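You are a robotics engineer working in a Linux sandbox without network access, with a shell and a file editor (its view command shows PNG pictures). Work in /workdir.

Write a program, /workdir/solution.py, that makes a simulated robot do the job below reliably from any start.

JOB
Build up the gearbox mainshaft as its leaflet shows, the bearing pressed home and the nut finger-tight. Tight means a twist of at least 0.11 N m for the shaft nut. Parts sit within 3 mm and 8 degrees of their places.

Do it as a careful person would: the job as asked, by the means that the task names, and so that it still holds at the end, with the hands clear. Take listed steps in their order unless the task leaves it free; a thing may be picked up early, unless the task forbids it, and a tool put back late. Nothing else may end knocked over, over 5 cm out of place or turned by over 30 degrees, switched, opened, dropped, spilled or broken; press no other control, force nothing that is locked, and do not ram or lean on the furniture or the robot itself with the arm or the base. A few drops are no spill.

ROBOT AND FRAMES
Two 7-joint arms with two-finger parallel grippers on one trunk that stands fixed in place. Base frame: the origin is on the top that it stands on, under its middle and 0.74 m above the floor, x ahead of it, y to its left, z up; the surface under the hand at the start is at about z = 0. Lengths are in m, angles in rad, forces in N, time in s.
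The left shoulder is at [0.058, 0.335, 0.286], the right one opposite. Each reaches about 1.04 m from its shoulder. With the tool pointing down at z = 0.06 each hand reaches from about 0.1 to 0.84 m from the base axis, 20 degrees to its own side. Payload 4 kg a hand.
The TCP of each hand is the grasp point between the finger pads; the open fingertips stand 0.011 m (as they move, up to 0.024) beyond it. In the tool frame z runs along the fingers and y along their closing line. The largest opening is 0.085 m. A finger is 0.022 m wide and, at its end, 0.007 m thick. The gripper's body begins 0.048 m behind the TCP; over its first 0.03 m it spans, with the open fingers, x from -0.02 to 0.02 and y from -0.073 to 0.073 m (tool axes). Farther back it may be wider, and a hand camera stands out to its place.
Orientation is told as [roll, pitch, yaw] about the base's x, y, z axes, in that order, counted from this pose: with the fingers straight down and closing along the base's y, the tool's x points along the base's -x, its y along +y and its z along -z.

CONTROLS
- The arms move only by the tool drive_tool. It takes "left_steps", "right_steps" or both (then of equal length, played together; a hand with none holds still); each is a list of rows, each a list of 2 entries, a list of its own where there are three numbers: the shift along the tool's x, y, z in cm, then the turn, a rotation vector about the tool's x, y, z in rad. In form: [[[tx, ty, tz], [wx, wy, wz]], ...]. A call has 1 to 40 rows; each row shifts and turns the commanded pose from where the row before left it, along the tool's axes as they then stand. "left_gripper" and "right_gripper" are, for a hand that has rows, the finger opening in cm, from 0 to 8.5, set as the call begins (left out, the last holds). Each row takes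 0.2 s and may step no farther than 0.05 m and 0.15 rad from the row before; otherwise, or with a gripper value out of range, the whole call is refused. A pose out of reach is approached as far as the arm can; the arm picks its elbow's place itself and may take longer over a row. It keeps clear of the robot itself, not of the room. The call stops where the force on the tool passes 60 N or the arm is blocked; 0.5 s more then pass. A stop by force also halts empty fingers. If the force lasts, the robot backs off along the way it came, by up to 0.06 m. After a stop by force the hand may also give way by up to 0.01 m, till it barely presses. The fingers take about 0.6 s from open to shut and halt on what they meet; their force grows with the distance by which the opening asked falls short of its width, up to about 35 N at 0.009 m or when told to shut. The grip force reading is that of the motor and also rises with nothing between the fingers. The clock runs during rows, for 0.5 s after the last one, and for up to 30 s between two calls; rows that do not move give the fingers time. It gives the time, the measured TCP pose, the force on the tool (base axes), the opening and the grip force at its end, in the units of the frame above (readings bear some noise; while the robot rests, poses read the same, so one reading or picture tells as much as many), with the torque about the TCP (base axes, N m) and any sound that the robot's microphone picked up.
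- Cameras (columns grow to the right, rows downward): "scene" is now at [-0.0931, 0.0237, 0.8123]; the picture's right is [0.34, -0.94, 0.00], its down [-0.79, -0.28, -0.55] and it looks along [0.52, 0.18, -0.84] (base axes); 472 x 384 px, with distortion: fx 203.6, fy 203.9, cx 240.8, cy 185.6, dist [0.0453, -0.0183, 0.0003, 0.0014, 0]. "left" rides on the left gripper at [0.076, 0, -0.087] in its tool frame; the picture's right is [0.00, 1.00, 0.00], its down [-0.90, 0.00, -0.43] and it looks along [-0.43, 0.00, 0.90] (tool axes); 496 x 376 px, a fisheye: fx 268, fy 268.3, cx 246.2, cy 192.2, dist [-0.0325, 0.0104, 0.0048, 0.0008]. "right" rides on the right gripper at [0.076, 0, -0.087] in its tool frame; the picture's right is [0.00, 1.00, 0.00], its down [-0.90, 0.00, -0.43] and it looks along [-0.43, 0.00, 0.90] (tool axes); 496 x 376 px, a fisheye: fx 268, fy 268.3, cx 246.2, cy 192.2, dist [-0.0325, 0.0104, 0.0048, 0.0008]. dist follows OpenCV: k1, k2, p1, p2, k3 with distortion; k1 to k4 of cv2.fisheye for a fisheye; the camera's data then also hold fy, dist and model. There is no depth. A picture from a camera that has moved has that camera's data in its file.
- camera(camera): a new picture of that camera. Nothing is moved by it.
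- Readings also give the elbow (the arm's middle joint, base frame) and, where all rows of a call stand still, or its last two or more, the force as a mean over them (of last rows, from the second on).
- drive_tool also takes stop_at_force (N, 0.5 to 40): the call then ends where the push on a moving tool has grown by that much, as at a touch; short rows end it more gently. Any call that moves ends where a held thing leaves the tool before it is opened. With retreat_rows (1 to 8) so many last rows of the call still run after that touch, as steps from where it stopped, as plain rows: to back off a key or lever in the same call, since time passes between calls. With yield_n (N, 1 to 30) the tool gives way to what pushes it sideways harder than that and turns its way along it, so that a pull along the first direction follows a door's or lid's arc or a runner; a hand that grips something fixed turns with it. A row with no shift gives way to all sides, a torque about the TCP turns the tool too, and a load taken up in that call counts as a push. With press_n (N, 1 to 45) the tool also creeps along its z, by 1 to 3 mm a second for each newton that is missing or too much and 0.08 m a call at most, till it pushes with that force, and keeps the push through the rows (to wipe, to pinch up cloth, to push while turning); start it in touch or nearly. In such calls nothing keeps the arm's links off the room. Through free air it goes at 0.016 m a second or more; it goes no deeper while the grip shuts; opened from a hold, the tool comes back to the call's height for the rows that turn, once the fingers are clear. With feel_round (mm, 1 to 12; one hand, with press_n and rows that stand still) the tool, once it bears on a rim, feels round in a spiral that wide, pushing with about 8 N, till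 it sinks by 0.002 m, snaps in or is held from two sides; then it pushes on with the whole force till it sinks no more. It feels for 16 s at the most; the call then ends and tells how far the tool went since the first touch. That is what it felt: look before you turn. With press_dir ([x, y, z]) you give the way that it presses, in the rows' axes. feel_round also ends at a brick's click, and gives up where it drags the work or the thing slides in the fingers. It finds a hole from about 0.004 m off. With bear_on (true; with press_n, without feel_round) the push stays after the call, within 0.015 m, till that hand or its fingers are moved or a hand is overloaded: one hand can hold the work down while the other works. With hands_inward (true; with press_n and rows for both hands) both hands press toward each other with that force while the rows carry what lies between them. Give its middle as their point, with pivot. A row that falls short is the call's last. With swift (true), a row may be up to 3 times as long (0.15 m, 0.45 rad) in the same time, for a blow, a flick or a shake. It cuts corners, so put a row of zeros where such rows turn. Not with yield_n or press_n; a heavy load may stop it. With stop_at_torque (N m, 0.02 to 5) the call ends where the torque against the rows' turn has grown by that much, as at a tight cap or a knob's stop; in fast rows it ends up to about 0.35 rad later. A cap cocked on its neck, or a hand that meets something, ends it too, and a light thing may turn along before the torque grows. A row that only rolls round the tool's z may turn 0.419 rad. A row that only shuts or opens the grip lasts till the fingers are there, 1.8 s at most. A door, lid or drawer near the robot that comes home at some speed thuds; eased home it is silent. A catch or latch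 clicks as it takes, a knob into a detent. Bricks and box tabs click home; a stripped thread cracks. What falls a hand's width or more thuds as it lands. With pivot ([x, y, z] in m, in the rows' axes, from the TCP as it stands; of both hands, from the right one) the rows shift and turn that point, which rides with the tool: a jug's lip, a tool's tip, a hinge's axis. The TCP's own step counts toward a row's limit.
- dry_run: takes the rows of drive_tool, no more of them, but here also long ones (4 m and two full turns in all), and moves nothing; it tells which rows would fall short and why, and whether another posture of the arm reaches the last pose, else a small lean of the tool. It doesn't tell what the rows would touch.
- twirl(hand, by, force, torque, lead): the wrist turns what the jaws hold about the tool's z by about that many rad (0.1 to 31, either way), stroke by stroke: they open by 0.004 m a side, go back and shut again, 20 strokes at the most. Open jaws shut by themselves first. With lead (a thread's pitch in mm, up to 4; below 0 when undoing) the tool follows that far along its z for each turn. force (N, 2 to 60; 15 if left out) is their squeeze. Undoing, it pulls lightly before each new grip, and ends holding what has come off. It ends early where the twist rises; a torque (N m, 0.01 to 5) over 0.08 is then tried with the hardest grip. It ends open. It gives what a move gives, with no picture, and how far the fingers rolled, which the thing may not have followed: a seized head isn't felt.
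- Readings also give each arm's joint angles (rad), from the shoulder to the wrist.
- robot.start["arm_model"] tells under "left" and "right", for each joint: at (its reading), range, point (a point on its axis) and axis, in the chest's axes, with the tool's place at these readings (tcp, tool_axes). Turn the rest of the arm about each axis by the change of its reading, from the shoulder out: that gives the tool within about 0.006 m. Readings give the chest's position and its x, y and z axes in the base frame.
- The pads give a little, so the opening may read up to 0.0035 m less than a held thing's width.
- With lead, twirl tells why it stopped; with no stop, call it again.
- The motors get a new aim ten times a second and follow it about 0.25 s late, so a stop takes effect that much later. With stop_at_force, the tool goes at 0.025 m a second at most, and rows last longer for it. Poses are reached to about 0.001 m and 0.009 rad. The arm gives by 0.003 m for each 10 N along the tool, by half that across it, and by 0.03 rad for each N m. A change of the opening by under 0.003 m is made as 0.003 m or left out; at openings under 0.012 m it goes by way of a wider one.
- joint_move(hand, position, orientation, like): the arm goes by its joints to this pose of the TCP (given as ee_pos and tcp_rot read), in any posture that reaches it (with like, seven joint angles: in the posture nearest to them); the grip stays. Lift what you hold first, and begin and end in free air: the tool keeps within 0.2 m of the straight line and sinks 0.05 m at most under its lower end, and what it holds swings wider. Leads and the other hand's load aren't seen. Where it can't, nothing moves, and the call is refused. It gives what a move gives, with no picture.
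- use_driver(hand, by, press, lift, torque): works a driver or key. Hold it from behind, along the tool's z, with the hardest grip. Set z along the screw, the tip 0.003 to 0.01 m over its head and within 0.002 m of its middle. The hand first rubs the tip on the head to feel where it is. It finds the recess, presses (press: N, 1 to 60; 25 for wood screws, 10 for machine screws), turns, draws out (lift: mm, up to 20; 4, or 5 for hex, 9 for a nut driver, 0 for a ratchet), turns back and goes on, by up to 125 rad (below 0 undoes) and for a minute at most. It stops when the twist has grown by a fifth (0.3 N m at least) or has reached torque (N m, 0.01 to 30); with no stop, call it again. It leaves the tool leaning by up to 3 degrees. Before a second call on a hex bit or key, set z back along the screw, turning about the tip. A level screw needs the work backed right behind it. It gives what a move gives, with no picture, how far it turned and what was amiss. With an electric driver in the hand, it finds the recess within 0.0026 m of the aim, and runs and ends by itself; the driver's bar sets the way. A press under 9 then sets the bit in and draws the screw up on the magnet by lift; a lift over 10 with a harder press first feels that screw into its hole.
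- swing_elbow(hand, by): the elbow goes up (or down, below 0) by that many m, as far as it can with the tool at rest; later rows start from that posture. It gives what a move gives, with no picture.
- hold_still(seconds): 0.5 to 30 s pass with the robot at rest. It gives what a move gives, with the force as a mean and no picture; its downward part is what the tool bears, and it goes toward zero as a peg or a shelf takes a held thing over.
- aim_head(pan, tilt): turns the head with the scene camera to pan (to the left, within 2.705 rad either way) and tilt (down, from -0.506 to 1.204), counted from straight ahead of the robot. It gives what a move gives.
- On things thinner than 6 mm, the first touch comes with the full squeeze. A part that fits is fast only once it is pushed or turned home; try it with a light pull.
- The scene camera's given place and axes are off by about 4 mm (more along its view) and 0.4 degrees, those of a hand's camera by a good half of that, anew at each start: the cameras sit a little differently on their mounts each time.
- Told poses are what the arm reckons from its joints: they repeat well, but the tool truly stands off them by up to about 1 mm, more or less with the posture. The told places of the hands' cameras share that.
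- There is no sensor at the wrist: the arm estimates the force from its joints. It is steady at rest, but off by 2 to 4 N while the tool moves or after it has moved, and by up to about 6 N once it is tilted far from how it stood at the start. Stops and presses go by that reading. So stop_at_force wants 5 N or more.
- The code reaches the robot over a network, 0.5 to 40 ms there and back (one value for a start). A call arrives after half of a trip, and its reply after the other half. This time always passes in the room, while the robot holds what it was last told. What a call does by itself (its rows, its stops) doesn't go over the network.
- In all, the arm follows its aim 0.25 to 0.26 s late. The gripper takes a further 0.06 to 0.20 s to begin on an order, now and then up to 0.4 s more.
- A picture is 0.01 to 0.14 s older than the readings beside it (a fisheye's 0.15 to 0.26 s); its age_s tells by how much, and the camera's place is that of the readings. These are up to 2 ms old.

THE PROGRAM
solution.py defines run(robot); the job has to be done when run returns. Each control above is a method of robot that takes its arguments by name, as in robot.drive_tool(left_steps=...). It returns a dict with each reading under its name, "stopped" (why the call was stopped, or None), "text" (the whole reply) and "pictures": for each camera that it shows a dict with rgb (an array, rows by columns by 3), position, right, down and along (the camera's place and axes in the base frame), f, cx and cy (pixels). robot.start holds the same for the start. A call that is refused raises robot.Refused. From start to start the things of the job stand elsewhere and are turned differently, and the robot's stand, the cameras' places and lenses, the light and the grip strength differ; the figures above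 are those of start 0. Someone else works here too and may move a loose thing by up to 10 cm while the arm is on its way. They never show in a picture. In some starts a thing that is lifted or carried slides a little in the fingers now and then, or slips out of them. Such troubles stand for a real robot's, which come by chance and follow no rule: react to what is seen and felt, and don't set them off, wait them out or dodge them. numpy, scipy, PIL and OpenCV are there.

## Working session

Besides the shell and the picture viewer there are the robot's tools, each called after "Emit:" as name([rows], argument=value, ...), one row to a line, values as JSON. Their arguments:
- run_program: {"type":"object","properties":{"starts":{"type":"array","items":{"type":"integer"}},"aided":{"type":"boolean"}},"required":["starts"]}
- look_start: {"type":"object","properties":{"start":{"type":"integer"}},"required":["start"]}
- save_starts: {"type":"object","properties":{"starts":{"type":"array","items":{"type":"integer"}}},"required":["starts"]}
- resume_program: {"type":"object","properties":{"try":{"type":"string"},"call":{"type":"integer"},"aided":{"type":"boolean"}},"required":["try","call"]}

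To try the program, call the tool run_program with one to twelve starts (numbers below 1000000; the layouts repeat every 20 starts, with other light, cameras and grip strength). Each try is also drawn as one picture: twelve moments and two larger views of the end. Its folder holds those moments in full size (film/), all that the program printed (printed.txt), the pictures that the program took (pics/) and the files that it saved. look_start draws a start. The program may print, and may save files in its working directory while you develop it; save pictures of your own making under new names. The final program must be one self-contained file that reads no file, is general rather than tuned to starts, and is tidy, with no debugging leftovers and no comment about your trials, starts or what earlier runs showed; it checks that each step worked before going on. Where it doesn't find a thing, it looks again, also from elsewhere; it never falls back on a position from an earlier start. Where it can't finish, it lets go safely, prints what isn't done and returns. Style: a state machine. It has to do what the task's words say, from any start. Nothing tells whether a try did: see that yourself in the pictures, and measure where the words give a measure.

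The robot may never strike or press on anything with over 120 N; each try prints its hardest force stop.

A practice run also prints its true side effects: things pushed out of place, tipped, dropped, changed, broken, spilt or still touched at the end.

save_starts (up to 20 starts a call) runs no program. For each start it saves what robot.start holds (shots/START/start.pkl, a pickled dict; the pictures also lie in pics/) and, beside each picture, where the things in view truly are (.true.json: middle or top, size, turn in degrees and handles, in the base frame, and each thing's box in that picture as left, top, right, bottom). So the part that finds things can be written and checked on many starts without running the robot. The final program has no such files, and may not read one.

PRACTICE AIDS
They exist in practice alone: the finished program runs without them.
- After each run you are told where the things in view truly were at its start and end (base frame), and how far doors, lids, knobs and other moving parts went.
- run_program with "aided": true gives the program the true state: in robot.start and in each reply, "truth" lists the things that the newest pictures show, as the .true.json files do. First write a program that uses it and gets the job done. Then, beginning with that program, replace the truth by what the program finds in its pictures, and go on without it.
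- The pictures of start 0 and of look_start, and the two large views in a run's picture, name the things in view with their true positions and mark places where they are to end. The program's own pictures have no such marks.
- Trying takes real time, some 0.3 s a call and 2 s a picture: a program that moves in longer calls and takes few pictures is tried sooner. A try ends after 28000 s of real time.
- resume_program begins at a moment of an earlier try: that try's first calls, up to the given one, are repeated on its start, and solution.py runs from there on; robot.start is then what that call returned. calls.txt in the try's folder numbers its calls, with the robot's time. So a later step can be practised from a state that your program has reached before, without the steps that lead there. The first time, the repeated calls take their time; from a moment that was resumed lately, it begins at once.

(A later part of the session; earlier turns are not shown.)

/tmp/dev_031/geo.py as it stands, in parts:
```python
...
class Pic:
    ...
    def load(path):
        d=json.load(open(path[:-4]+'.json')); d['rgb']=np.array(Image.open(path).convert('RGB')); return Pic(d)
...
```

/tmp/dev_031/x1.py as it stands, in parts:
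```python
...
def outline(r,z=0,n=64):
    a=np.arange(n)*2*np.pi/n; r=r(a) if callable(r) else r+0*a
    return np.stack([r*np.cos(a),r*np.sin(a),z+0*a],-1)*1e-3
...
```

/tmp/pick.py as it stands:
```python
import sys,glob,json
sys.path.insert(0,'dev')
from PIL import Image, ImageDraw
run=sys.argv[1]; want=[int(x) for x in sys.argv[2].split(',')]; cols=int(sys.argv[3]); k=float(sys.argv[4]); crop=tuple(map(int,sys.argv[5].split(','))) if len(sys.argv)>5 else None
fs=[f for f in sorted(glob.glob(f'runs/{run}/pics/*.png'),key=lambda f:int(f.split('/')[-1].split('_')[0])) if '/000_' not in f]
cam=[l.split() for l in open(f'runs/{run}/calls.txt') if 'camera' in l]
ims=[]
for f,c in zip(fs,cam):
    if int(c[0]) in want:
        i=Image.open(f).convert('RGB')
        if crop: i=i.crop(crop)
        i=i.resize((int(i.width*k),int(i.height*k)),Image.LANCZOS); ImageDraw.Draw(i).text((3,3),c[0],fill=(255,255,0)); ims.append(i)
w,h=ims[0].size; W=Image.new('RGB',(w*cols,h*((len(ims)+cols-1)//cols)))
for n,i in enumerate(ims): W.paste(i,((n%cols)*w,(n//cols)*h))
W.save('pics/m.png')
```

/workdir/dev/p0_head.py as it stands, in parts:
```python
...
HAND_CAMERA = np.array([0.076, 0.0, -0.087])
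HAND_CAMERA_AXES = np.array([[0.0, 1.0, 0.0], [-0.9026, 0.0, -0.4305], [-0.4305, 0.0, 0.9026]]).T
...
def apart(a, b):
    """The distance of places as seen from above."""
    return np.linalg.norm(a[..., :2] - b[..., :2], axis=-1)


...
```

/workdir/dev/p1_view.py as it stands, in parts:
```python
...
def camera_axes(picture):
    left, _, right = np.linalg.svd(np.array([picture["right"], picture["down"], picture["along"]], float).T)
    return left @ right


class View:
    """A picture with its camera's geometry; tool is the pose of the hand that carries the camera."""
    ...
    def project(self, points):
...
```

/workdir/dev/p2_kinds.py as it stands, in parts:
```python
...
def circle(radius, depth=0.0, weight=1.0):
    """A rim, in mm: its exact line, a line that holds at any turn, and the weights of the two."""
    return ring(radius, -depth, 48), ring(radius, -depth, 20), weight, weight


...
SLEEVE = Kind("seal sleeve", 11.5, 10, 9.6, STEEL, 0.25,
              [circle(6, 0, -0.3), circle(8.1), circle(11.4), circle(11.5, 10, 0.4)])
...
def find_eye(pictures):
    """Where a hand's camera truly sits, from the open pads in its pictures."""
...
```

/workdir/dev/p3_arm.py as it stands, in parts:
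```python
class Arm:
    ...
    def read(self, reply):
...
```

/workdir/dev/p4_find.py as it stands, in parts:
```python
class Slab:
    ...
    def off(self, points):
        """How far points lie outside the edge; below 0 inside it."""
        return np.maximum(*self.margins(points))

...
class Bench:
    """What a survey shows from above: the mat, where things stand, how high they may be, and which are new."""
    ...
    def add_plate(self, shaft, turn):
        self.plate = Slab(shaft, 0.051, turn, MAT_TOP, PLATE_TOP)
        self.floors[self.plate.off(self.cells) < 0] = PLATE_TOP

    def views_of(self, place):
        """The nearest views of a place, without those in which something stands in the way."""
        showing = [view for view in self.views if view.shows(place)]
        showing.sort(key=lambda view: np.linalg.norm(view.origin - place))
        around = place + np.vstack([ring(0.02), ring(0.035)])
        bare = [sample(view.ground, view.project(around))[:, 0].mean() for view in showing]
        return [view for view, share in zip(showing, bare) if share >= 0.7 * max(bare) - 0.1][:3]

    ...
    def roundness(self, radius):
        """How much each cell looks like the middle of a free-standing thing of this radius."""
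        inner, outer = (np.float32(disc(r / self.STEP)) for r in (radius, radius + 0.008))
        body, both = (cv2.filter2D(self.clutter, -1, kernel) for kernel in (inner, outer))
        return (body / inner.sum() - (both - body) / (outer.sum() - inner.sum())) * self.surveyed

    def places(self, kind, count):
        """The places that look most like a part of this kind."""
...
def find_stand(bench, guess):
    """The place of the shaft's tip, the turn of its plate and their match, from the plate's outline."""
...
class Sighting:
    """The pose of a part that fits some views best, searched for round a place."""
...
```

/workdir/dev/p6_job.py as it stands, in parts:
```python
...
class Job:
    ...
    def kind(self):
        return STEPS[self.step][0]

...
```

```bash
cd /workdir; sed -n 1215,1530p solution.py
```

```text
            view = arm.look()
            seen = self.sight([close_view, view], self.part.centre, 0.005) if self.part.faces(view) else self.part
            if seen.vanished(view):
                return self.doubt("is not as it was seen")
            self.part = seen
        return self.doubt("its pose stays unsure")

    def take(self):
        """Feels down to the part, grips it and lifts it."""
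        arm, grasp, kind = self.arm, self.grasp, self.grasp.part.kind
        along = grasp.axes[:, 2]
        arm.move(grasp.position - 0.045 * along, grasp.axes, 0.015)
        arm.move(grasp.position - 0.022 * along, grasp.axes, 0.015)
        if arm.feel(grasp.position - 0.01 * along, grasp.axes):
            arm.feel(grasp.position, grasp.axes)
        if (grasp.position - arm.position) @ along > 0.003:
            for side in (-1, 1):
                tip = arm.position + arm.axes @ [0.0, side * (grasp.opening / 2 + 0.004), fingertip(grasp.opening)]
                self.bench.clutter[self.bench.around(tip, 0.008)] = 1.0
            arm.move(grasp.hover, grasp.axes, 0.015)
            self.bumps += 1
            return self.setback("a finger met something", self.inspect)
        arm.wait(opening=0.0)
        self.width = arm.opening
        if not kind.grip - 0.0035 < self.width < kind.grip + 0.003:
            arm.wait(opening=grasp.opening)
            arm.move(grasp.hover, grasp.axes, 0.015)
            return self.doubt("the grip is not as wide as the part")
        self.known, self.taken_from, self.handled, self.bumps = self.bench, self.part.centre, True, 0
        self.bench.remove(self.part)
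        self.hold, self.nut_top = Hold.after_closing(grasp.part, arm.position, arm.axes), self.nut_top @ arm.axes
        arm.move(arm.position + 0.008 * (UP if self.part.lying else self.part.axes[:, 2]), arm.axes, 0.004)
        arm.move(grasp.hover + 0.008 * UP, grasp.axes, 0.015)
        if self.slipped():
            return self.recover
        squarely = not self.part.tilt and abs(self.hold.tilt) < 0.1
        return self.aim if squarely and self.works_over_shaft(arm) else self.set_down

    def slipped(self):
        return self.arm.opening < self.width - 0.003

    def recover(self):
        """After a slip in free air: stands the part down if the fingers still have it, else looks for it."""
        self.arm.wait()
        self.width = self.arm.opening
        if self.width > 0.006:
            return self.setback("sits askew in the fingers", self.set_down)
        self.hold, self.nut_top = None, np.zeros(3)
        return self.setback("slipped out of the fingers", self.survey)

    def set_down(self):
        """Stands the held part on the mat, where it can be taken squarely."""
        spot = self.stand_on_mat()
        if spot is None:
            return self.recover if self.slipped() else self.setback("could not be set down", self.set_down, 5)
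        self.bench.novelty[self.bench.around(spot, 0.03)] = 1.0
        self.part, self.setbacks = self.part.stood_at(spot), self.setbacks + 1
        return self.inspect if self.setbacks <= MOST_SETBACKS else self.give_up

    def stand_on_mat(self):
        """Puts the held part on the roomiest spot of the mat, and returns that spot."""
        arm, hold, bench, kind = self.arm, self.hold, self.bench, self.kind
        clearance = Clearance(bench, self.shaft)
        free = np.uint8((clearance.maps[..., 0] == 0) & (bench.floors == MAT_TOP))
        room = (cv2.distanceTransform(free, cv2.DIST_L2, 5) * bench.STEP)[::8, ::8].ravel()
        spots = bench.cells[::8, ::8].reshape(-1, 3)
        easy = np.any([np.abs(apart(spots, taker.shoulder) - 0.43) < 0.17
                       for taker in self.arms if self.works_over_shaft(taker)], 0)
        worth = np.minimum(room, 0.06) - 0.03 * ~easy
        options = [(spots[i], *hold.resting(spots[i], heading), heading, worth[i])
                   for i in np.flatnonzero(room > kind.radius + 0.006) for heading in np.arange(12) * np.pi / 6]
        if not options:
            return None
        spots, positions, axes, headings, worth = map(np.array, zip(*options))
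        costs = clearance.cost(positions + 0.002 * UP, axes, kind.opening) - 100 * worth
        for lean in (-0.6, 0.6) if hold.kind in UPTURNED else ():
            regrasps = np.array([tool_axes(heading, lean) for heading in headings])
            costs += clearance.cost(spots + 0.06 * UP - 0.02 * regrasps[:, :, 2], regrasps, kind.opening)
            costs += [10 * (not arm.reaches(spot, a) or not arm.reaches(spot - 0.12 * a[:, 2], a))
                      for spot, a in zip(spots, regrasps)]
        costs += 0.1 * np.linalg.norm(axes - arm.axes, axis=(1, 2)) + np.linalg.norm(positions - arm.position, axis=1)
        plans = ((arm, [(positions[i] + 0.04 * UP, axes[i]), (positions[i], axes[i])], spots[i])
                 for i in np.argsort(costs))
        plan = self.first_playable(clearance, plans)
        if not plan:
            return None
        _, (above, (position, axes)), spot = plan
        if not self.travel(clearance, *above) or self.slipped():
            return None
        if arm.feel(position + 0.01 * UP, axes):
            arm.feel(position - 0.008 * UP, axes)
        arm.wait(opening=kind.opening)
        self.hold, self.nut_top = None, axes @ self.nut_top
        arm.move(arm.position - 0.06 * axes[:, 2], axes, 0.015)
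        return spot

    # Putting it on the shaft

    def aim(self):
        """Measures the shaft's tip and the part in the hand from beside the shaft."""
        arm, clearance, plans = self.arm, Clearance(self.bench, self.shaft), []
        first = self.spline_turn - self.hold.turn if self.kind in SPLINED else 0.0
        for heading in first + np.arange(6) * np.pi / 3:
            axes = tool_axes(heading)
            poses = [(self.shaft + UP * 0.053 - axes[:, 0] * back, axes) for back in (0.076, 0.03)]
            poses += [(np.r_[self.shaft[:2], z], axes) for z in (0.24, LOWEST_OVER_SHAFT)]
            plans.append((arm, poses, heading))
        plan = self.first_playable(clearance, sorted(plans, key=lambda plan: abs(abs(arm.roll_at(*plan[1][2])) - 1.0)))
        if not plan:
            return self.setback("this hand can't reach the shaft", self.set_down)
        _, poses, self.heading = plan
        views = []
        for pose in poses[:2]:
            arrived = arm.move(*pose) if views else self.travel(clearance, *pose)
            if self.slipped():
                return self.recover
            if not arrived:
                return self.setback("the way to the shaft is barred", self.aim)
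            views.append(arm.look())
        tip, match = find_tip(views, self.shaft)
        if match < 0.15:
            self.stand_on_mat()
            return self.give_up if self.hold else self.setback("the shaft's tip is not where it was", self.survey)
        hold, match = self.hold.remeasured(views)
        if self.kind in SPLINED:
            self.heading -= hold.turn - self.hold.turn
        self.shaft, self.hold = tip, hold
        if abs(hold.tilt) > 0.15 or abs(hold.top[0]) > 0.006:
            return self.setback("has slid in the fingers", self.set_down)
        return self.thread

    def nudges(self):
        """Shifts and turns to try, the likeliest first."""
        turns = [(np.zeros(3), turn) for turn in (0.14, -0.14, 0.28, -0.28, 0.42, -0.42, 0.52) if self.kind in SPLINED]
        near, far = ([(shift, 0.0) for shift in ring(radius, count=6)[1:]] for radius in (0.0012, 0.0024))
        return [(np.zeros(3), 0.0)] + turns[:2] + near + turns[2:] + far

    def pose_on_shaft(self, height, shift=0.0, turn=0.0):
        return self.hold.pose(self.shaft + shift + UP * (height - SHAFT_TOP), self.heading + turn)

    def thread(self):
        """Lowers the part over the shaft; where it catches, it is lifted, nudged and lowered again."""
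        arm, hold, kind = self.arm, self.hold, self.kind
        rest = self.seat + {BEARING: 0.001, NUT: 0.009}.get(kind, 0.0)
        lowest = max(rest - 0.003, LOWEST_OVER_SHAFT - hold.foot[2])
        height, self.felt_home, self.jogged = SHAFT_TOP + 0.002, False, False
        for nudge in self.nudges():
            arm.move(*self.pose_on_shaft(height + 0.006, *nudge), 0.02)
            arm.move(*self.pose_on_shaft(height + 0.003, *nudge), 0.002)
            for stage in [z for z in (0.186, 0.166) if lowest + 0.006 < z < height] + [lowest]:
                if self.slipped() or not arm.feel(*self.pose_on_shaft(stage, *nudge)):
                    break
            if self.slipped():
                return self.setback("slipped out over the shaft", self.release)
            height = (arm.position + arm.axes @ hold.foot)[2] - self.shaft[2] + SHAFT_TOP
            if height < max(rest, lowest) + 0.0025:
                self.felt_home = True
                return self.tighten if kind is NUT else self.release
            arm.move(*self.pose_on_shaft(height + 0.004, *nudge), 0.002)
        arm.move(*self.pose_on_shaft(SHAFT_TOP + 0.015), 0.01)
        return self.setback("does not go on", self.set_down)

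    def release(self):
        self.arm.wait(opening=self.kind.opening)
        self.hold, self.nut_top = None, np.zeros(3)
        if not self.felt_home:
            return self.jog
        return self.press if self.kind is BEARING else self.check

    def over_shaft(self, height, heading):
        """The pose of the tool straight over the shaft, with the TCP at a height."""
        return self.shaft + UP * (height - SHAFT_TOP), tool_axes(heading)

    def come_over_shaft(self):
        """Brings the empty hand over the shaft's tip, unless it is there already."""
        if apart(self.arm.position, self.shaft) > 0.01:
            clearance = Clearance(self.bench, self.shaft)
            self.travel(clearance, *self.over_shaft(0.24, self.heading), opening=self.kind.opening)

    def press(self):
        """Pushes the bearing home with a fingertip on either side of the shaft."""
        arm, top = self.arm, self.seat + BEARING.height + fingertip(PRESS_OPENING)
        self.come_over_shaft()
        arm.move(*self.over_shaft(top + 0.012, self.heading), 0.01)
        arm.wait(opening=PRESS_OPENING)
        arm.move(*self.over_shaft(top + 0.007, self.heading), 0.002)
        arm.feel(*self.over_shaft(top - 0.004, self.heading))
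        touch = arm.position[2]
        for force in (35, 45):
            arm.wait(10, press_n=force)
            self.felt_home = "snap" in arm.reply["text"] or touch - arm.position[2] > 0.0009
            if self.felt_home:
                break
        arm.move(*self.over_shaft(top + 0.012, self.heading), 0.005, opening=PRESS_OPENING + 0.008)
        return self.check if self.felt_home else self.setback("does not go home", self.check)

    def at_nut(self, rise):
        """The pose of the tool, turned as it is, for holding the nut that far above its place."""
        height = self.seat + rise + NUT.height - NUT.bite + fingertip(NUT.grip)
        return self.over_shaft(height, split_axes(self.arm.axes)[0])

    def grips_nut(self, rise):
        """Takes the nut anew that far above its place; returns whether it is there."""
        self.arm.wait(opening=NUT.opening)
        self.arm.move(*self.at_nut(rise), 0.004)
        self.arm.wait(opening=NUT.grip - 0.009)
        return self.arm.opening > NUT.grip - 0.0035

    def tighten(self):
        """Runs the nut down until the twist rises, and tries that once more."""
        arm, turned, stops = self.arm, 0.0, 0
        arm.wait(3, press_n=8, feel_round=3)
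        if self.hold and arm.position[2] < self.at_nut(0.004)[0][2] and not self.grips_nut(0.009):
            return self.setback("slides over the thread", self.draw_off)
        while stops < 2 and arm.opening > NUT.grip / 2:
            if turned > 1.6 * NUT_TURN:
                return self.setback("turns freely", self.draw_off)
            rolled, stopped = arm.twirl(9)
            turned += max(rolled, 1.0)
            stops = stops * (rolled < 1.0) + stopped
            left = NUT_PITCH / 1000 * max(NUT_TURN - turned, 0.0) / (2 * np.pi) if self.hold else 0.0
            arm.move(*self.at_nut(left), 0.004)
        arm.wait(opening=NUT.opening)
        self.hold, self.nut_top, self.felt_home = None, np.zeros(3), stops == 2
        return self.check if self.felt_home else self.setback("was lost while turning", self.jog, 4)

    def draw_off(self):
        """Lifts off a nut whose thread does not take, so that it can be turned over."""
        arm, self.hold, self.felt_home = self.arm, None, False
        if not self.grips_nut(-0.001) or not arm.feel(*self.at_nut(0.024), force=12):
            arm.wait(opening=NUT.opening)
            return self.setback("does not come off", self.jog, 8)
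        arm.wait(opening=0.0)
        self.hold = Hold(NUT, UP * (fingertip(NUT.grip) - NUT.bite), 0.0, 0.0)
        self.width, self.nut_top = NUT.grip, -UP @ arm.axes
        return self.set_down

    def seen_in_place(self):
        """Whether a look from one of several sides shows the part in its place on the shaft."""
        arm, kind, clearance = self.arm, self.kind, Clearance(self.bench, self.shaft)
        for turn in (0.0, 1.0, -1.0, 2.0):
            axes = tool_axes(self.heading + turn)
            position = np.r_[self.shaft[:2], self.seat + kind.height + 0.06] + 0.07 * axes[:, 0]
            if self.first_playable(clearance, [(arm, [(position, axes)])]):
                self.travel(clearance, position, axes, opening=WIDE_OPEN)
                match = match_on_shaft(kind, arm.look(), self.shaft, self.seat)
                if match > LEAST_IN_PLACE[kind]:
                    return True
        return False

    def check(self):
        """Goes on once the part is seen in its place, or was felt to go there and does not hang."""
        seen = self.seen_in_place()
        if not seen and not self.jogged:
            return self.setback("is not seen in its place", self.jog)
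        if self.felt_home or seen and self.kind not in (BEARING, NUT):
            return self.next_step
        if seen and self.kind is BEARING:
            return self.press
        return self.setback("is not on the shaft", self.survey)

    def jog(self):
        """Feels for the part above its place; if it hangs there, turns it bit by bit until it drops."""
        arm, kind, self.jogged = self.arm, self.kind, True
        lowest = self.seat + kind.height + (-0.005 if kind is NUT else 0.003)
        self.come_over_shaft()
        for level in sorted({max(level, lowest) for level in (0.166, 0.135)}, reverse=True):
            height = level + fingertip(kind.grip)
            arm.feel(*self.over_shaft(height, self.heading))
            for turn in np.arange(1, 13) * 0.11:
                arm.wait(opening=kind.grip - 0.009)
                hangs = arm.opening > kind.grip - 0.0035
                if hangs and kind is NUT:
                    return self.tighten
                if hangs:
                    self.felt_home = False
                    arm.move(*self.over_shaft(height, self.heading + turn))
                arm.wait(opening=kind.opening)
                if not hangs:
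                    break
            else:
                return self.setback("hangs above its place", self.jog)
        return self.check

    def next_step(self):
        self.step, self.setbacks, self.doubted, self.barred, self.handled = self.step + 1, 0, [], [], False
        return self.choose if self.step < len(STEPS) else self.finish

    def finish(self):
        self.park(self.arm)
        print("The mainshaft is built up.")

    def give_up(self):
        """Puts down what the hand holds, clears the bench and tells what is left to do."""
        try:
            for share in (1.0, 0.5, 0.0, 0.0):
                if self.hold and not self.slipped():
                    self.hold.tilt *= share
                    self.stand_on_mat()
            if self.mat is not None:
                self.park(self.arm)
        except self.robot.Refused as refusal:
            print(f"The hand could not be cleared: {refusal}")
        print("Not done: " + ", ".join(kind.name for kind, _ in STEPS[self.step:]))


def run(robot):
    Job(robot).run()
```

```bash
cd /workdir; grep -n camera runs/050_start320/calls.txt | awk '{print $1,$2,$3,$4,$5}' | sed -n 70,190p | tr '\n' ';' | cut -c1-3000; echo; head -3 runs/050_start320/calls.txt | cut -c1-300; cat runs/050_start320/pics/035_left.json; cat dev/dbg.py; ls -la dev/*.pkl
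```

```text
394:394 549.5 s camera ;399:399 564.9 s camera ;401:401 572.3 s camera ;403:403 574.8 s camera ;405:405 577.6 s camera ;407:407 580.0 s camera ;409:409 582.7 s camera ;411:411 585.1 s camera ;414:414 593.4 s camera ;416:416 595.9 s camera ;421:421 619.1 s camera ;426:426 624.0 s camera ;440:440 639.1 s camera ;449:449 651.9 s camera ;451:451 657.0 s camera ;453:453 659.3 s camera ;455:455 661.5 s camera ;457:457 663.9 s camera ;459:459 666.0 s camera ;461:461 668.4 s camera ;464:464 677.9 s camera ;466:466 680.2 s camera ;471:471 702.0 s camera ;479:479 714.2 s camera ;495:495 732.6 s camera ;499:499 739.5 s camera ;501:501 744.0 s camera ;503:503 746.3 s camera ;505:505 749.3 s camera ;507:507 751.7 s camera ;509:509 754.8 s camera ;511:511 757.2 s camera ;514:514 765.5 s camera ;516:516 767.8 s camera ;521:521 784.6 s camera ;523:523 789.3 s camera ;525:525 791.7 s camera ;527:527 794.0 s camera ;529:529 796.4 s camera ;531:531 798.8 s camera ;533:533 801.1 s camera ;539:539 816.1 s camera ;541:541 818.5 s camera ;546:546 840.0 s camera ;551:551 844.9 s camera ;566:566 862.0 s camera ;568:568 867.9 s camera ;570:570 870.3 s camera ;572:572 873.1 s camera ;574:574 875.4 s camera ;576:576 878.2 s camera ;578:578 880.6 s camera ;581:581 889.0 s camera ;583:583 891.6 s camera ;589:589 921.0 s camera ;594:594 925.9 s camera ;609:609 942.8 s camera ;613:613 948.8 s camera ;615:615 952.8 s camera ;617:617 955.2 s camera ;619:619 957.4 s camera ;621:621 959.7 s camera ;623:623 961.9 s camera ;625:625 964.3 s camera ;632:632 986.8 s camera ;634:634 989.2 s camera ;639:639 1009.9 s camera ;644:644 1015.5 s camera ;659:659 1031.7 s camera ;668:668 1044.5 s camera ;670:670 1051.0 s camera ;672:672 1053.4 s camera ;674:674 1056.4 s camera ;676:676 1059.5 s camera ;678:678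 1062.7 s camera ;680:680 1065.0 s camera ;683:683 1073.4 s camera ;685:685 1075.7 s camera ;690:690 1095.7 s camera ;695:695 1099.6 s camera ;710:710 1115.2 s camera ;712:712 1119.8 s camera ;714:714 1122.2 s camera ;716:716 1124.6 s camera ;718:718 1126.9 s camera ;720:720 1129.3 s camera ;722:722 1131.7 s camera ;725:725 1140.9 s camera ;727:727 1143.3 s camera ;732:732 1166.0 s camera ;734:734 1172.4 s camera ;736:736 1174.8 s camera ;738:738 1177.5 s camera ;740:740 1179.9 s camera ;742:742 1182.8 s camera ;744:744 1185.1 s camera ;747:747 1193.6 s camera ;749:749 1196.0 s camera ;754:754 1217.0 s camera ;759:759 1220.9 s camera ;775:775 1239.3 s camera ;779:779 1248.5 s camera ;781:781 1254.9 s camera ;783:783 1257.2 s camera ;785:785 1259.4 s camera ;787:787 1261.8 s camera ;789:789 1263.9 s camera ;791:791 1266.3 s camera ;794:794 1275.0 s camera ;796:796 1277.4 s camera ;801:801 1296.0 s camera ;806:806 1303.4 s camera ;

1 1.1 s aim_head
2 1.1 s camera
3 5.2 s drive_tool
{"position": [0.3773, 0.4764, 0.157], "right": [0.9662, -0.2578, -0.0025], "down": [-0.2316, -0.8722, 0.4308], "along": [-0.1133, -0.4157, -0.9024], "f": 268.0, "cx": 246.2, "cy": 192.2, "fy": 268.3, "dist": [-0.0325, 0.0104, 0.0048, 0.0008], "model": "fisheye", "age_s": 0.21}import pickle, time, resource
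np.set_printoptions(precision=3,suppress=True,linewidth=200)
ELBOW=[]; LOG=[]; TRUTH=[None]; NOW={'state':'','step':0}; OUT=open('debug.txt','w'); T0=time.time(); JOB=[None]; HELD=[None]; PLACES={}
def say(*a): print('    ',*[np.round(x,3) if isinstance(x,(float,np.floating)) else (np.round(x,1) if isinstance(x,np.ndarray) and np.abs(x).max()>0.9 else x) for x in a],file=OUT,flush=True)
def note(job,state):
    JOB[0]=job; NOW.update(state=state.__name__,step=job.step); print(f"[{job.step} {STEPS[min(job.step,12)][0].name}] {state.__name__} t={max(a.reply['t'] for a in job.arms):.0f} real={time.time()-T0:.0f} pic={len(LOG)} mem={resource.getrusage(0).ru_maxrss>>10}",file=OUT,flush=True)
def record(arm,reply):
    TRUTH[0]=reply.get('truth'); pic=dict(reply['pictures'][arm.side]); pic['rgb']=cv2.imencode('.png',np.asarray(pic['rgb']))[1]
    LOG.append(dict(NOW,cam=arm.side,pic=pic,truth=TRUTH[0],tcp=(arm.position,arm.axes,arm.opening),eye=arm.eye))
def heard(arm):
    r=arm.reply; extra=[l[:200] for l in r['text'].split('\n') if 'heard' in l or 'reach' in l]
    if extra or (r['stopped'] and "row's line" not in r['text']): say('!',arm.position,(r['stopped'] or '')[:160],extra)
    if r.get('truth'): TRUTH[0]=r['truth']
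    h=JOB[0].hold; t=h and arm is JOB[0].arm and nearest(h.kind.name,arm.position)
    if not t: HELD[0]=None; return
    now=np.r_[1000*arm.axes.T@(np.array(t['centre'])-arm.position),t['tilt']-np.degrees(np.arccos(min(1,-arm.axes[2,2])))]
    if HELD[0] is not None and (np.linalg.norm((now-HELD[0])[:3])>2.2 or abs(now[3]-HELD[0][3])>4): say('SLID',HELD[0],'->',now,'at',arm.position,'gap',arm.opening); HELD[0]=now
    if HELD[0] is None: HELD[0]=now
def nearest(name,p):
    T=[t for t in TRUTH[0] or [] if t['name']==name]
    return min(T,key=lambda t:np.linalg.norm(np.array(t['centre'])-p)) if T else None
def against_truth(S):
    LOG[-1]['sight']=(S.kind.name,S.values,S.merit); t=nearest(S.kind.name,S.centre)
    return ['merit',round(S.merit,2),S.centre,'tilt',round(np.degrees(S.tilt))]+(['err',(1000*(S.centre-t['centre'])).round(1),'true tilt',t['tilt']] if t else [])
def true_shaft():
    t=nearest('gearbox mainshaft',np.zeros(3)); return np.r_[t['centre'][:2],0.196] if t else np.zeros(3)
def true_nut(arm):
    TRUTH[0]=arm.reply.get('truth'); t=nearest('shaft nut',arm.position); return t and (t['foot_top_z'][0],t['yaw'])
def in_hand(job,new,match):
    h=job.hold; a=job.arm; LOG[-1]['hold']=(h.kind.name,h.top,h.tilt,h.turn); t=nearest(h.kind.name,a.position)
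    say('hand',round(match,2),'change',(1000*(new.top-h.top)).round(1),np.degrees([new.tilt-h.tilt,new.turn-h.turn]).round(1),*(['true-new',(1000*(a.axes.T@(np.array(t['centre'])-a.position)-(new.top+new.foot)/2)).round(1),'tilt',t['tilt']] if t else []))
def true_part(job):
    TRUTH[0]=job.arm.reply.get('truth') or TRUTH[0]; k,z=STEPS[job.step]
    T=[t for t in TRUTH[0] or [] if t['name']==k.name and np.linalg.norm(np.array(t['centre'][:2])-job.shaft[:2])<0.02]
    t=T and max(T,key=lambda t:t['centre'][2])
    return t and ('TRUE foot',t['foot_top_z'][0],'OK' if abs(t['foot_top_z'][0]-z)<0.0025 else 'WRONG',t['tilt'],t.get('yaw'))
def seat_log(job,match):
    LOG[-1]['shaft']=job.shaft; say('seat',round(float(match),2),true_part(job))
def dump(): say('lowest elbows',sorted(ELBOW)[:6]); pickle.dump(LOG,open('log.pkl','wb'))

def dry_log(text,poses):
    ok='fall short' not in text
    if not ok: DRY.write(f"{NOW} {poses[-1][0]} h={split_axes(poses[-1][1])[0]:.2f} lean={split_axes(poses[-1][1])[1]} n={len(poses)} {text[:400]!r}\n"); DRY.flush()
    return ok
DRY=open('dry.txt','w')

-rw-r--r-- 1 agent agent 224887103 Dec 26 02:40 dev/acc.pkl
-rw-r--r-- 1 agent agent      2473 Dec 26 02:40 dev/cal.pkl
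-rw-r--r-- 1 agent agent    102590 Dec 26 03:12 dev/close.pkl
-rw-r--r-- 1 agent agent      2353 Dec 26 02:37 dev/fd.pkl
-rw-r--r-- 1 agent agent  82806429 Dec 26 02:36 dev/fing.pkl
-rw-r--r-- 1 agent agent    107283 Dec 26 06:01 dev/hover.pkl
-rw-r--r-- 1 agent agent    530699 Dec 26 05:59 dev/looks.pkl
-rw-r--r-- 1 agent agent   1213102 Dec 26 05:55 dev/looks0.pkl
-rw-r--r-- 1 agent agent  40372944 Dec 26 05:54 dev/looks2.pkl
-rw-r--r-- 1 agent agent    807494 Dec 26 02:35 dev/obs.pkl
-rw-r--r-- 1 agent agent    615875 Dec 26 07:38 dev/rank.pkl
-rw-r--r-- 1 agent agent    770828 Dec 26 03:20 dev/surv.pkl
```

```bash
cd /workdir/dev; ls -t *.py | head -30; sed -n 1,60p z23.py; sed -n 1,60p ds.py
```

```text
good_050.py
p3_arm.py
p6_job.py
t_flip.py
dbg.py
p0_head.py
t_el.py
t_tw.py
good_041.py
p4_find.py
t_drop.py
t_mix.py
p5_plan.py
p2_kinds.py
p1_view.py
z23.py
z22.py
z21.py
z20.py
z19.py
z18.py
z17.py
z16.py
z14.py
z15.py
t_hang.py
good_032.py
z13.py
q5.py
t_throw.py
from zv import *
import glob,sys
D=[p.split('/')[-2] for p in sorted(glob.glob('../runs/*/log.pkl'))][-70:][int(sys.argv[1])::2]; R=[]
for d in D:
    try: L=log(d); B=cached_bench(d,L)
    except Exception as x: continue
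    C=B.cells[::4,::4].reshape(-1,3); off=B.mat.off(C); cl=B.clutter[::4,::4].ravel()
    W=C[(off>0.015)&(off<0.07)&(np.abs(C[:,1]-B.mat.centre[1])<0.28)&(cl<0.6)]*[1,1,0]; M=C[(off<-0.01)&(cl<0.2)]
    for i,e in enumerate(L):
        if e['state'] in('inspect','approach') and i%2==0 or e['state']=='survey' and i%5==0:
            v=vw(e); w=W[v.shows(W)]; m=M[v.shows(M)]
            if len(w)<40: continue
            tw=np.median(tint(sample(v.rgb,v.project(w))),0); tm=np.median(tint(sample(v.rgb,v.project(m))),0) if len(m)>20 else np.full(3,np.nan)
            R.append((d,i,e['state'],tw,tm,sample(v.ground,v.project(w))[:,0].mean()))
pickle.dump(R,open(f'/tmp/z23_{sys.argv[1]}.pkl','wb'))
import pickle,glob,numpy as np,cv2,os
from PIL import Image,ImageDraw
np.set_printoptions(precision=4,suppress=True,linewidth=200)
def src(*names):
    return '\n'.join(open(f'/workdir/dev/{n}.py').read() for n in names)
def log(s):
    L=pickle.load(open(sorted(glob.glob(f'/workdir/runs/*_start{s}/log.pkl' if isinstance(s,int) else f'/workdir/runs/{s}/log.pkl'))[-1],'rb'))
    for e in L:
        if isinstance(e,dict) and e['pic']['rgb'].ndim<3: e['pic']['rgb']=cv2.imdecode(e['pic']['rgb'],1)
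    return L
NAMES=['thrust collar','bronze bush','large golden gear','double sliding gear','black gear','small splined gear','ball bearing','seal sleeve','shaft nut']
def fresh(e):
    t=e['tag'][1]; c=[u for u in e['truth'] if u['name']==t['name'] and np.linalg.norm(np.array(u['centre'])-t['centre'])<0.003]
    return c[0] if c else None
def grid(ims,cols,out='pics/m.png',labels=None):
    h=max(i.shape[0] for i in ims);w=max(i.shape[1] for i in ims)
    W=Image.new('RGB',(w*cols,h*((len(ims)+cols-1)//cols)))
    for n,i in enumerate(ims):
        im=Image.fromarray(np.clip(i,0,255).astype(np.uint8)).convert('RGB')
        if labels: ImageDraw.Draw(im).text((2,2),labels[n],fill=(255,255,0))
        W.paste(im,((n%cols)*w,(n//cols)*h))
    W.save('/workdir/'+out)
def rect(v,c,half,n,yaw=0,img=None):
    a=np.linspace(-half,half,n); ex=np.array([np.cos(yaw),np.sin(yaw),0]); ey=np.array([np.sin(yaw),-np.cos(yaw),0])
    uv=v.project(np.array(c)+a[None,:,None]*ex+a[:,None,None]*ey).astype(np.float32)
    return cv2.remap(v.rgb if img is None else img,uv[...,0],uv[...,1],cv2.INTER_CUBIC)
```

```bash
cd /workdir; python3 /tmp/pick.py 050_start320 394,399,421,426,440,471,479,495,521,546,551,566 4 0.7; cp pics/m.png pics/m320.png; cat dev/zv.py
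```

```text
from dsx import *
exec(src('p2_kinds','p4_find'))
KN={k.name:k for k in KINDS}
def draw(v,k,values,half=0.04,n=260,c=None):
    top=values[:3]; uv=v.project(top if c is None else c); r=half/np.linalg.norm(top-v.origin)*268; z=n/2/r
    M=np.array([[z,0,n/2-z*uv[0]],[0,z,n/2-z*uv[1]]]); im=cv2.warpAffine(v.rgb,M,(n,n),flags=cv2.INTER_CUBIC)
    im=np.clip(im*min(2,150/im.mean()),0,255).astype(np.uint8)
    if k:
        for p in v.project(top+k.outline.lines[0]@pose_axes(values[3:]).T)[::2]:
            q=(M@np.r_[p,1]).round().astype(int); cv2.circle(im,(int(q[0]),int(q[1])),0,(255,0,255),-1)
    return im
def vw(e): P,T,_=e['tcp']; return View(e['pic'],P+T@e['eye'],T@HAND_CAMERA_AXES,(P,T))
def bench_of(V,known=None,shaft=None):
    B=Bench(V,known)
    l=B.cells.reshape(-1,3)[np.argmax(B.roundness(0.056)*B.floor(B.cells))] if not known else known.plate.centre
    tip,turn,m=find_stand(B,l); B.add_plate(tip,turn); B.tip,B.match=tip,m
    return B
def cached_bench(d,L):
    f=f'/tmp/bench_{d}.pkl'
    if not os.path.exists(f):
        B=bench_of([vw(e) for e in L if e['state'] in('survey0','survey')][:8]); B.views=[]; B.cells=B.cells.astype(np.float32); pickle.dump(B,open(f,'wb'))
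    return pickle.load(open(f,'rb'))
KN['double sliding gearU']=UPTURNED
```

View /workdir/pics/m320.png

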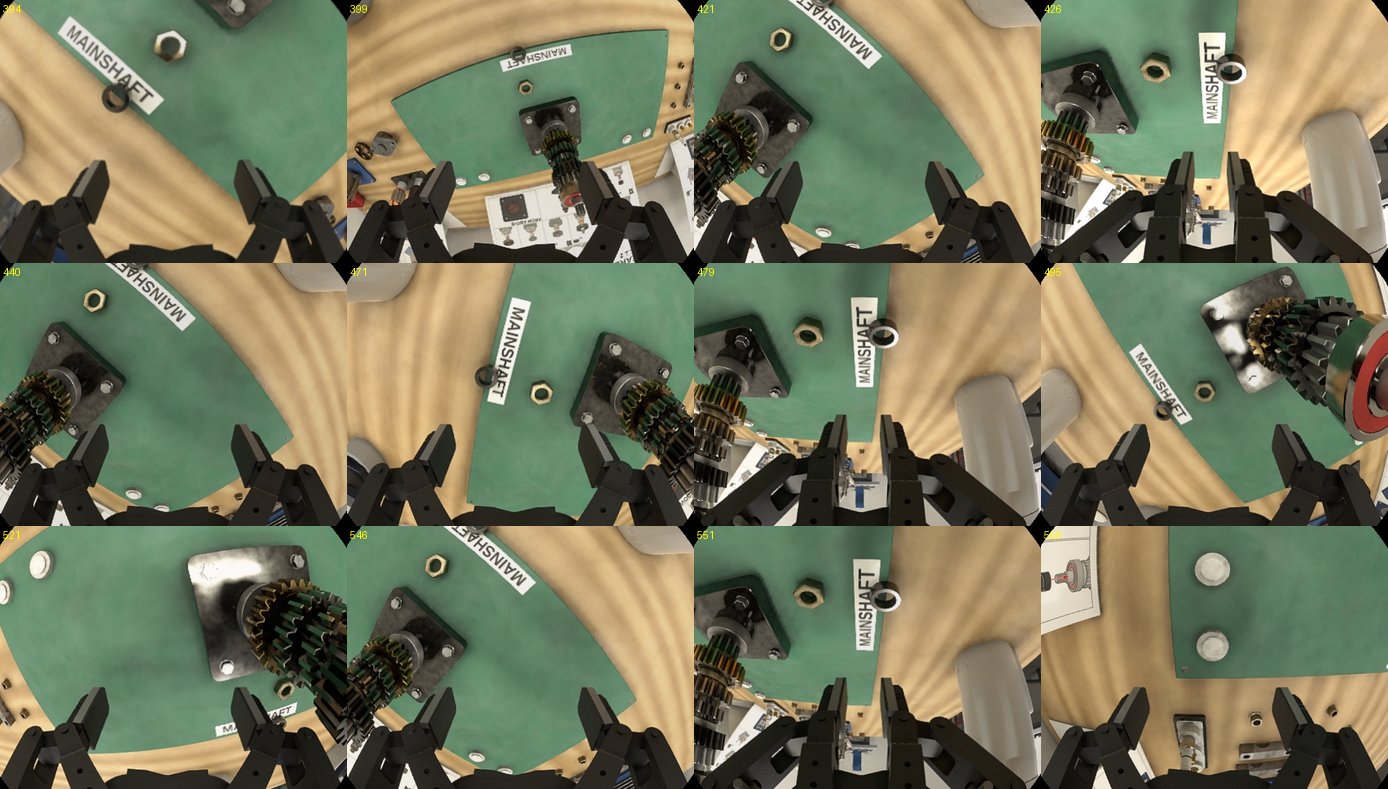

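```bash
cd /workdir/dev; cat dsx.py | head -20; cat > rp.py <<'EOF'
"""offline replay helpers for final-build runs"""
import glob, json, re, sys, pickle, os, time
import numpy as np, cv2
from PIL import Image, ImageDraw
np.set_printoptions(precision=3, suppress=True, linewidth=200)
SRC=''.join(open(f'/workdir/dev/{n}.py').read() for n in ('p0_head','p1_view','p2_kinds','p4_find','p3_arm','p5_plan','p6_job'))
SRC='\n'.join(re.sub('^#FIN','',l) for l in SRC.split('\n') if '#DBG' not in l)
exec(SRC)
class Run:
    def __init__(s, run):
        s.run=run
        fs=[f for f in sorted(glob.glob(f'/workdir/runs/{run}/pics/*.png'),key=lambda f:int(f.split('/')[-1].split('_')[0])) if '/000_' not in f]
        cam=[int(l.split()[0]) for l in open(f'/workdir/runs/{run}/calls.txt') if 'camera' in l]
        s.files={c:f for c,f in zip(cam,fs)}; s.calls=[c for c in cam if 'scene' not in s.files[c]]
        s.eyes={}
        first=s.calls[:8]
        for side in ('left','right'):
            ps=[s.pic(c) for c in first if side in s.files[c]][:5]
            s.eyes[side]=find_eye(ps) if ps else HAND_CAMERA
    def pic(s,c):
        f=s.files[c]; p=json.load(open(f[:-4]+'.json')); p['rgb']=np.array(Image.open(f).convert('RGB')); return p
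    def view(s,c):
        p=s.pic(c); A=camera_axes(p); T=A@HAND_CAMERA_AXES.T; P=np.array(p['position'])-T@HAND_CAMERA
        return View(p,P+T@s.eyes['left' if 'left' in s.files[c] else 'right'],A,(P,T))
    def is_survey(s,c):
        p=s.pic(c); A=camera_axes(p); T=A@HAND_CAMERA_AXES.T; P=np.array(p['position'])-T@HAND_CAMERA
        return abs(P[2]-0.29)<0.012 and T[0,0]>0.9
    def surveys(s):
        out=[]; cur=[]
        for c in s.calls:
            if s.is_survey(c):
                cur.append(c)
                if len(cur)==8: out.append(cur); cur=[]
            else:
                if len(cur)>=6: out.append(cur)
                cur=[]
        return out
    def bench(s,calls,known=None,handled=False):
        B=Bench([s.view(c) for c in calls],known,handled)
        l=B.cells.reshape(-1,3)[np.argmax(B.roundness(0.056)*B.floors)] if not known else known.plate.centre
        tip,turn,m=find_stand(B,l); B.add_plate(tip,turn); B.tip,B.match=tip,m
        return B
def grid(ims,cols,out='pics/m.png',labels=None):
    h=max(i.shape[0] for i in ims);w=max(i.shape[1] for i in ims)
    W=Image.new('RGB',(w*cols,h*((len(ims)+cols-1)//cols)))
    for n,i in enumerate(ims):
        im=Image.fromarray(np.clip(i,0,255).astype(np.uint8)).convert('RGB')
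        if labels: ImageDraw.Draw(im).text((2,2),labels[n],fill=(255,255,0))
        W.paste(im,((n%cols)*w,(n//cols)*h))
    W.save('/workdir/'+out)
def draw(v,S=None,half=0.04,n=260,c=None):
    top=S.top if c is None else np.array(c); uv=v.project(top); r=half/np.linalg.norm(top-v.origin)*268; z=n/2/r
    M=np.array([[z,0,n/2-z*uv[0]],[0,z,n/2-z*uv[1]]]); im=cv2.warpAffine(v.rgb,M,(n,n),flags=cv2.INTER_CUBIC)
    im=np.clip(im*min(2,150/(im.mean()+1)),0,255).astype(np.uint8)
    if S:
        for p in v.project(S.top+S.kind.outline.lines[0]@S.axes.T)[::2]:
            q=(M@np.r_[p,1]).round().astype(int); cv2.circle(im,(int(q[0]),int(q[1])),0,(255,0,255),-1)
    return im
def tell(S): return f'{S.centre} tilt {np.degrees(S.tilt):.0f} merit {S.merit:.2f} promise {S.promise:.2f} nov {S.novelty:.2f}'
EOF
cat > r1.py <<'EOF'
from rp import *
R=Run('050_start320'); SV=R.surveys(); print(SV)
B0=R.bench(SV[0]); print(B0.mat.centre,B0.mat.half,B0.tip)
true=np.array([0.217,0.224,0.017])
for n,calls in enumerate(SV[:3]):
    B=B0 if n==0 else R.bench(calls,B0)
    print('survey',n, 'mat off',B.mat.off(true))
    P=B.places(SLEEVE,18)
    S=[Sighting(SLEEVE,B.views_of(p),B,p,0.008) for p in P if B.views_of(p) and apart(p,B.tip)>0.035]
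    for s in sorted(S,key=lambda s:-s.promise)[:7]: print('  ',tell(s),'err',round(1000*apart(s.centre,true)))
    s=Sighting(SLEEVE,B.views_of(true),B,true,0.008); print('  TRUE',tell(s), 'rank',[round(1000*apart(p,true)) for p in P])
ims=[]
for c in (394,399,421,426,471,479,495):
    v=R.view(c); s=Sighting(SLEEVE,[v],B0,true,0.012); print(c,v.origin,tell(s)); ims.append(draw(v,s))
grid(ims,4)
EOF
export OMP_NUM_THREADS=1; time python3 r1.py
```

```text
from ds import *
from functools import cached_property
exec(src('p0_head','p1_view'))
MA=np.array([[0,1,0],[-0.9026,0,-0.4305],[-0.4305,0,0.9026]]).T
CAL=pickle.load(open('/workdir/dev/cal.pkl','rb'))
def view(e,s):
    P,T,_=e['tcp']; return View(e['pic'],P+T@(HAND_CAMERA+CAL[s,e['cam']]),T@MA,(P,T))
[[8, 10, 12, 14, 16, 18, 21, 23], [401, 403, 405, 407, 409, 411, 414, 416], [451, 453, 455, 457, 459, 461, 464, 466], [501, 503, 505, 507, 509, 511, 514, 516], [523, 525, 527, 529, 531, 533, 539, 541], [568, 570, 572, 574, 576, 578, 581, 583], [615, 617, 619, 621, 623, 625, 632, 634], [670, 672, 674, 676, 678, 680, 683, 685], [712, 714, 716, 718, 720, 722, 725, 727], [734, 736, 738, 740, 742, 744, 747, 749], [781, 783, 785, 787, 789, 791, 794, 796]]
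[0.355 0.251 0.   ] [0.271 0.14 ] [0.365 0.251 0.196]
survey 0 mat off -0.0020000000000000295
   [0.272 0.222 0.015] tilt 0 merit 0.33 promise 0.33 nov 0.00 err 55
   [0.214 0.225 0.016] tilt 0 merit 0.20 promise 0.20 nov 0.00 err 3
   [0.444 0.164 0.015] tilt 0 merit 0.20 promise 0.20 nov 0.00 err 234
   [0.411 0.64  0.008] tilt 25 merit 0.13 promise 0.13 nov 0.00 err 459
   [0.46  0.425 0.023] tilt 90 merit 0.12 promise 0.12 nov 0.00 err 315
   [0.46  0.08  0.022] tilt 90 merit 0.10 promise 0.10 nov 0.00 err 282
   [0.377 0.477 0.015] tilt 0 merit 0.09 promise 0.09 nov 0.00 err 300
  TRUE [0.214 0.225 0.016] tilt 0 merit 0.21 promise 0.21 nov 0.00 rank [366, 55, 281, 314, 331, 319, 357, 298, 236, 461, 424, 522, 2, 307, 457, 23, 508, 475]
survey 1 mat off -0.0020000000000000295
   [0.272 0.222 0.016] tilt 0 merit 0.34 promise 0.34 nov 0.00 err 55
   [0.214 0.225 0.017] tilt 18 merit 0.22 promise 0.22 nov 0.00 err 3
   [0.411 0.639 0.009] tilt 33 merit 0.12 promise 0.12 nov 0.00 err 458
   [0.459 0.078 0.021] tilt 90 merit 0.09 promise 0.09 nov 0.00 err 282
   [0.46  0.489 0.024] tilt 90 merit 0.07 promise 0.07 nov 0.00 err 359
   [0.46  0.425 0.022] tilt 90 merit 0.07 promise 0.07 nov 0.00 err 315
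   [0.46  0.015 0.025] tilt 90 merit 0.06 promise 0.06 nov 0.00 err 321
  TRUE [0.214 0.225 0.017] tilt 18 merit 0.21 promise 0.21 nov 0.00 rank [55, 314, 281, 357, 319, 225, 460, 422, 509, 2, 74, 23, 521, 446, 474, 408, 307, 402]
survey 2 mat off -0.003199264493418008
   [0.271 0.224 0.018] tilt 0 merit 0.34 promise 0.34 nov 0.00 err 54
   [0.214 0.226 0.016] tilt 23 merit 0.20 promise 0.20 nov 0.00 err 4
   [0.46  0.08  0.024] tilt 90 merit 0.07 promise 0.07 nov 0.00 err 283
   [0.493 0.588 0.004] tilt 0 merit 0.07 promise 0.07 nov 0.00 err 457
   [0.293 0.641 0.007] tilt 20 merit 0.06 promise 0.06 nov 0.00 err 424
   [0.46  0.424 0.025] tilt 90 merit 0.06 promise 0.06 nov 0.00 err 315
   [ 0.293 -0.077  0.003] tilt 0 merit 0.04 promise 0.04 nov 0.00 err 311
  TRUE [0.214 0.226 0.016] tilt 23 merit 0.19 promise 0.19 nov 0.00 rank [55, 282, 358, 319, 312, 3, 74, 23, 463, 522, 424, 458, 457, 370, 447, 477, 403, 308]
394 [0.27  0.218 0.158] [0.215 0.224 0.018] tilt 9 merit 0.32 promise 0.32 nov 0.00
399 [0.143 0.222 0.285] [0.218 0.225 0.017] tilt 13 merit 0.11 promise 0.11 nov 0.00
421 [0.23  0.293 0.192] [0.217 0.226 0.016] tilt 0 merit -0.08 promise -0.08 nov 0.00
426 [0.228 0.134 0.128] [0.216 0.227 0.016] tilt 0 merit 0.50 promise 0.50 nov 0.00
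471 [0.233 0.29  0.193] [0.216 0.224 0.016] tilt 0 merit 0.37 promise 0.37 nov 0.00
479 [0.228 0.133 0.129] [0.216 0.227 0.016] tilt 0 merit 0.50 promise 0.50 nov 0.00
495 [0.324 0.289 0.21 ] [0.215 0.224 0.017] tilt 14 merit 0.35 promise 0.35 nov 0.00
real	0m39.996s
user	0m39.951s
sys	0m0.690s
```

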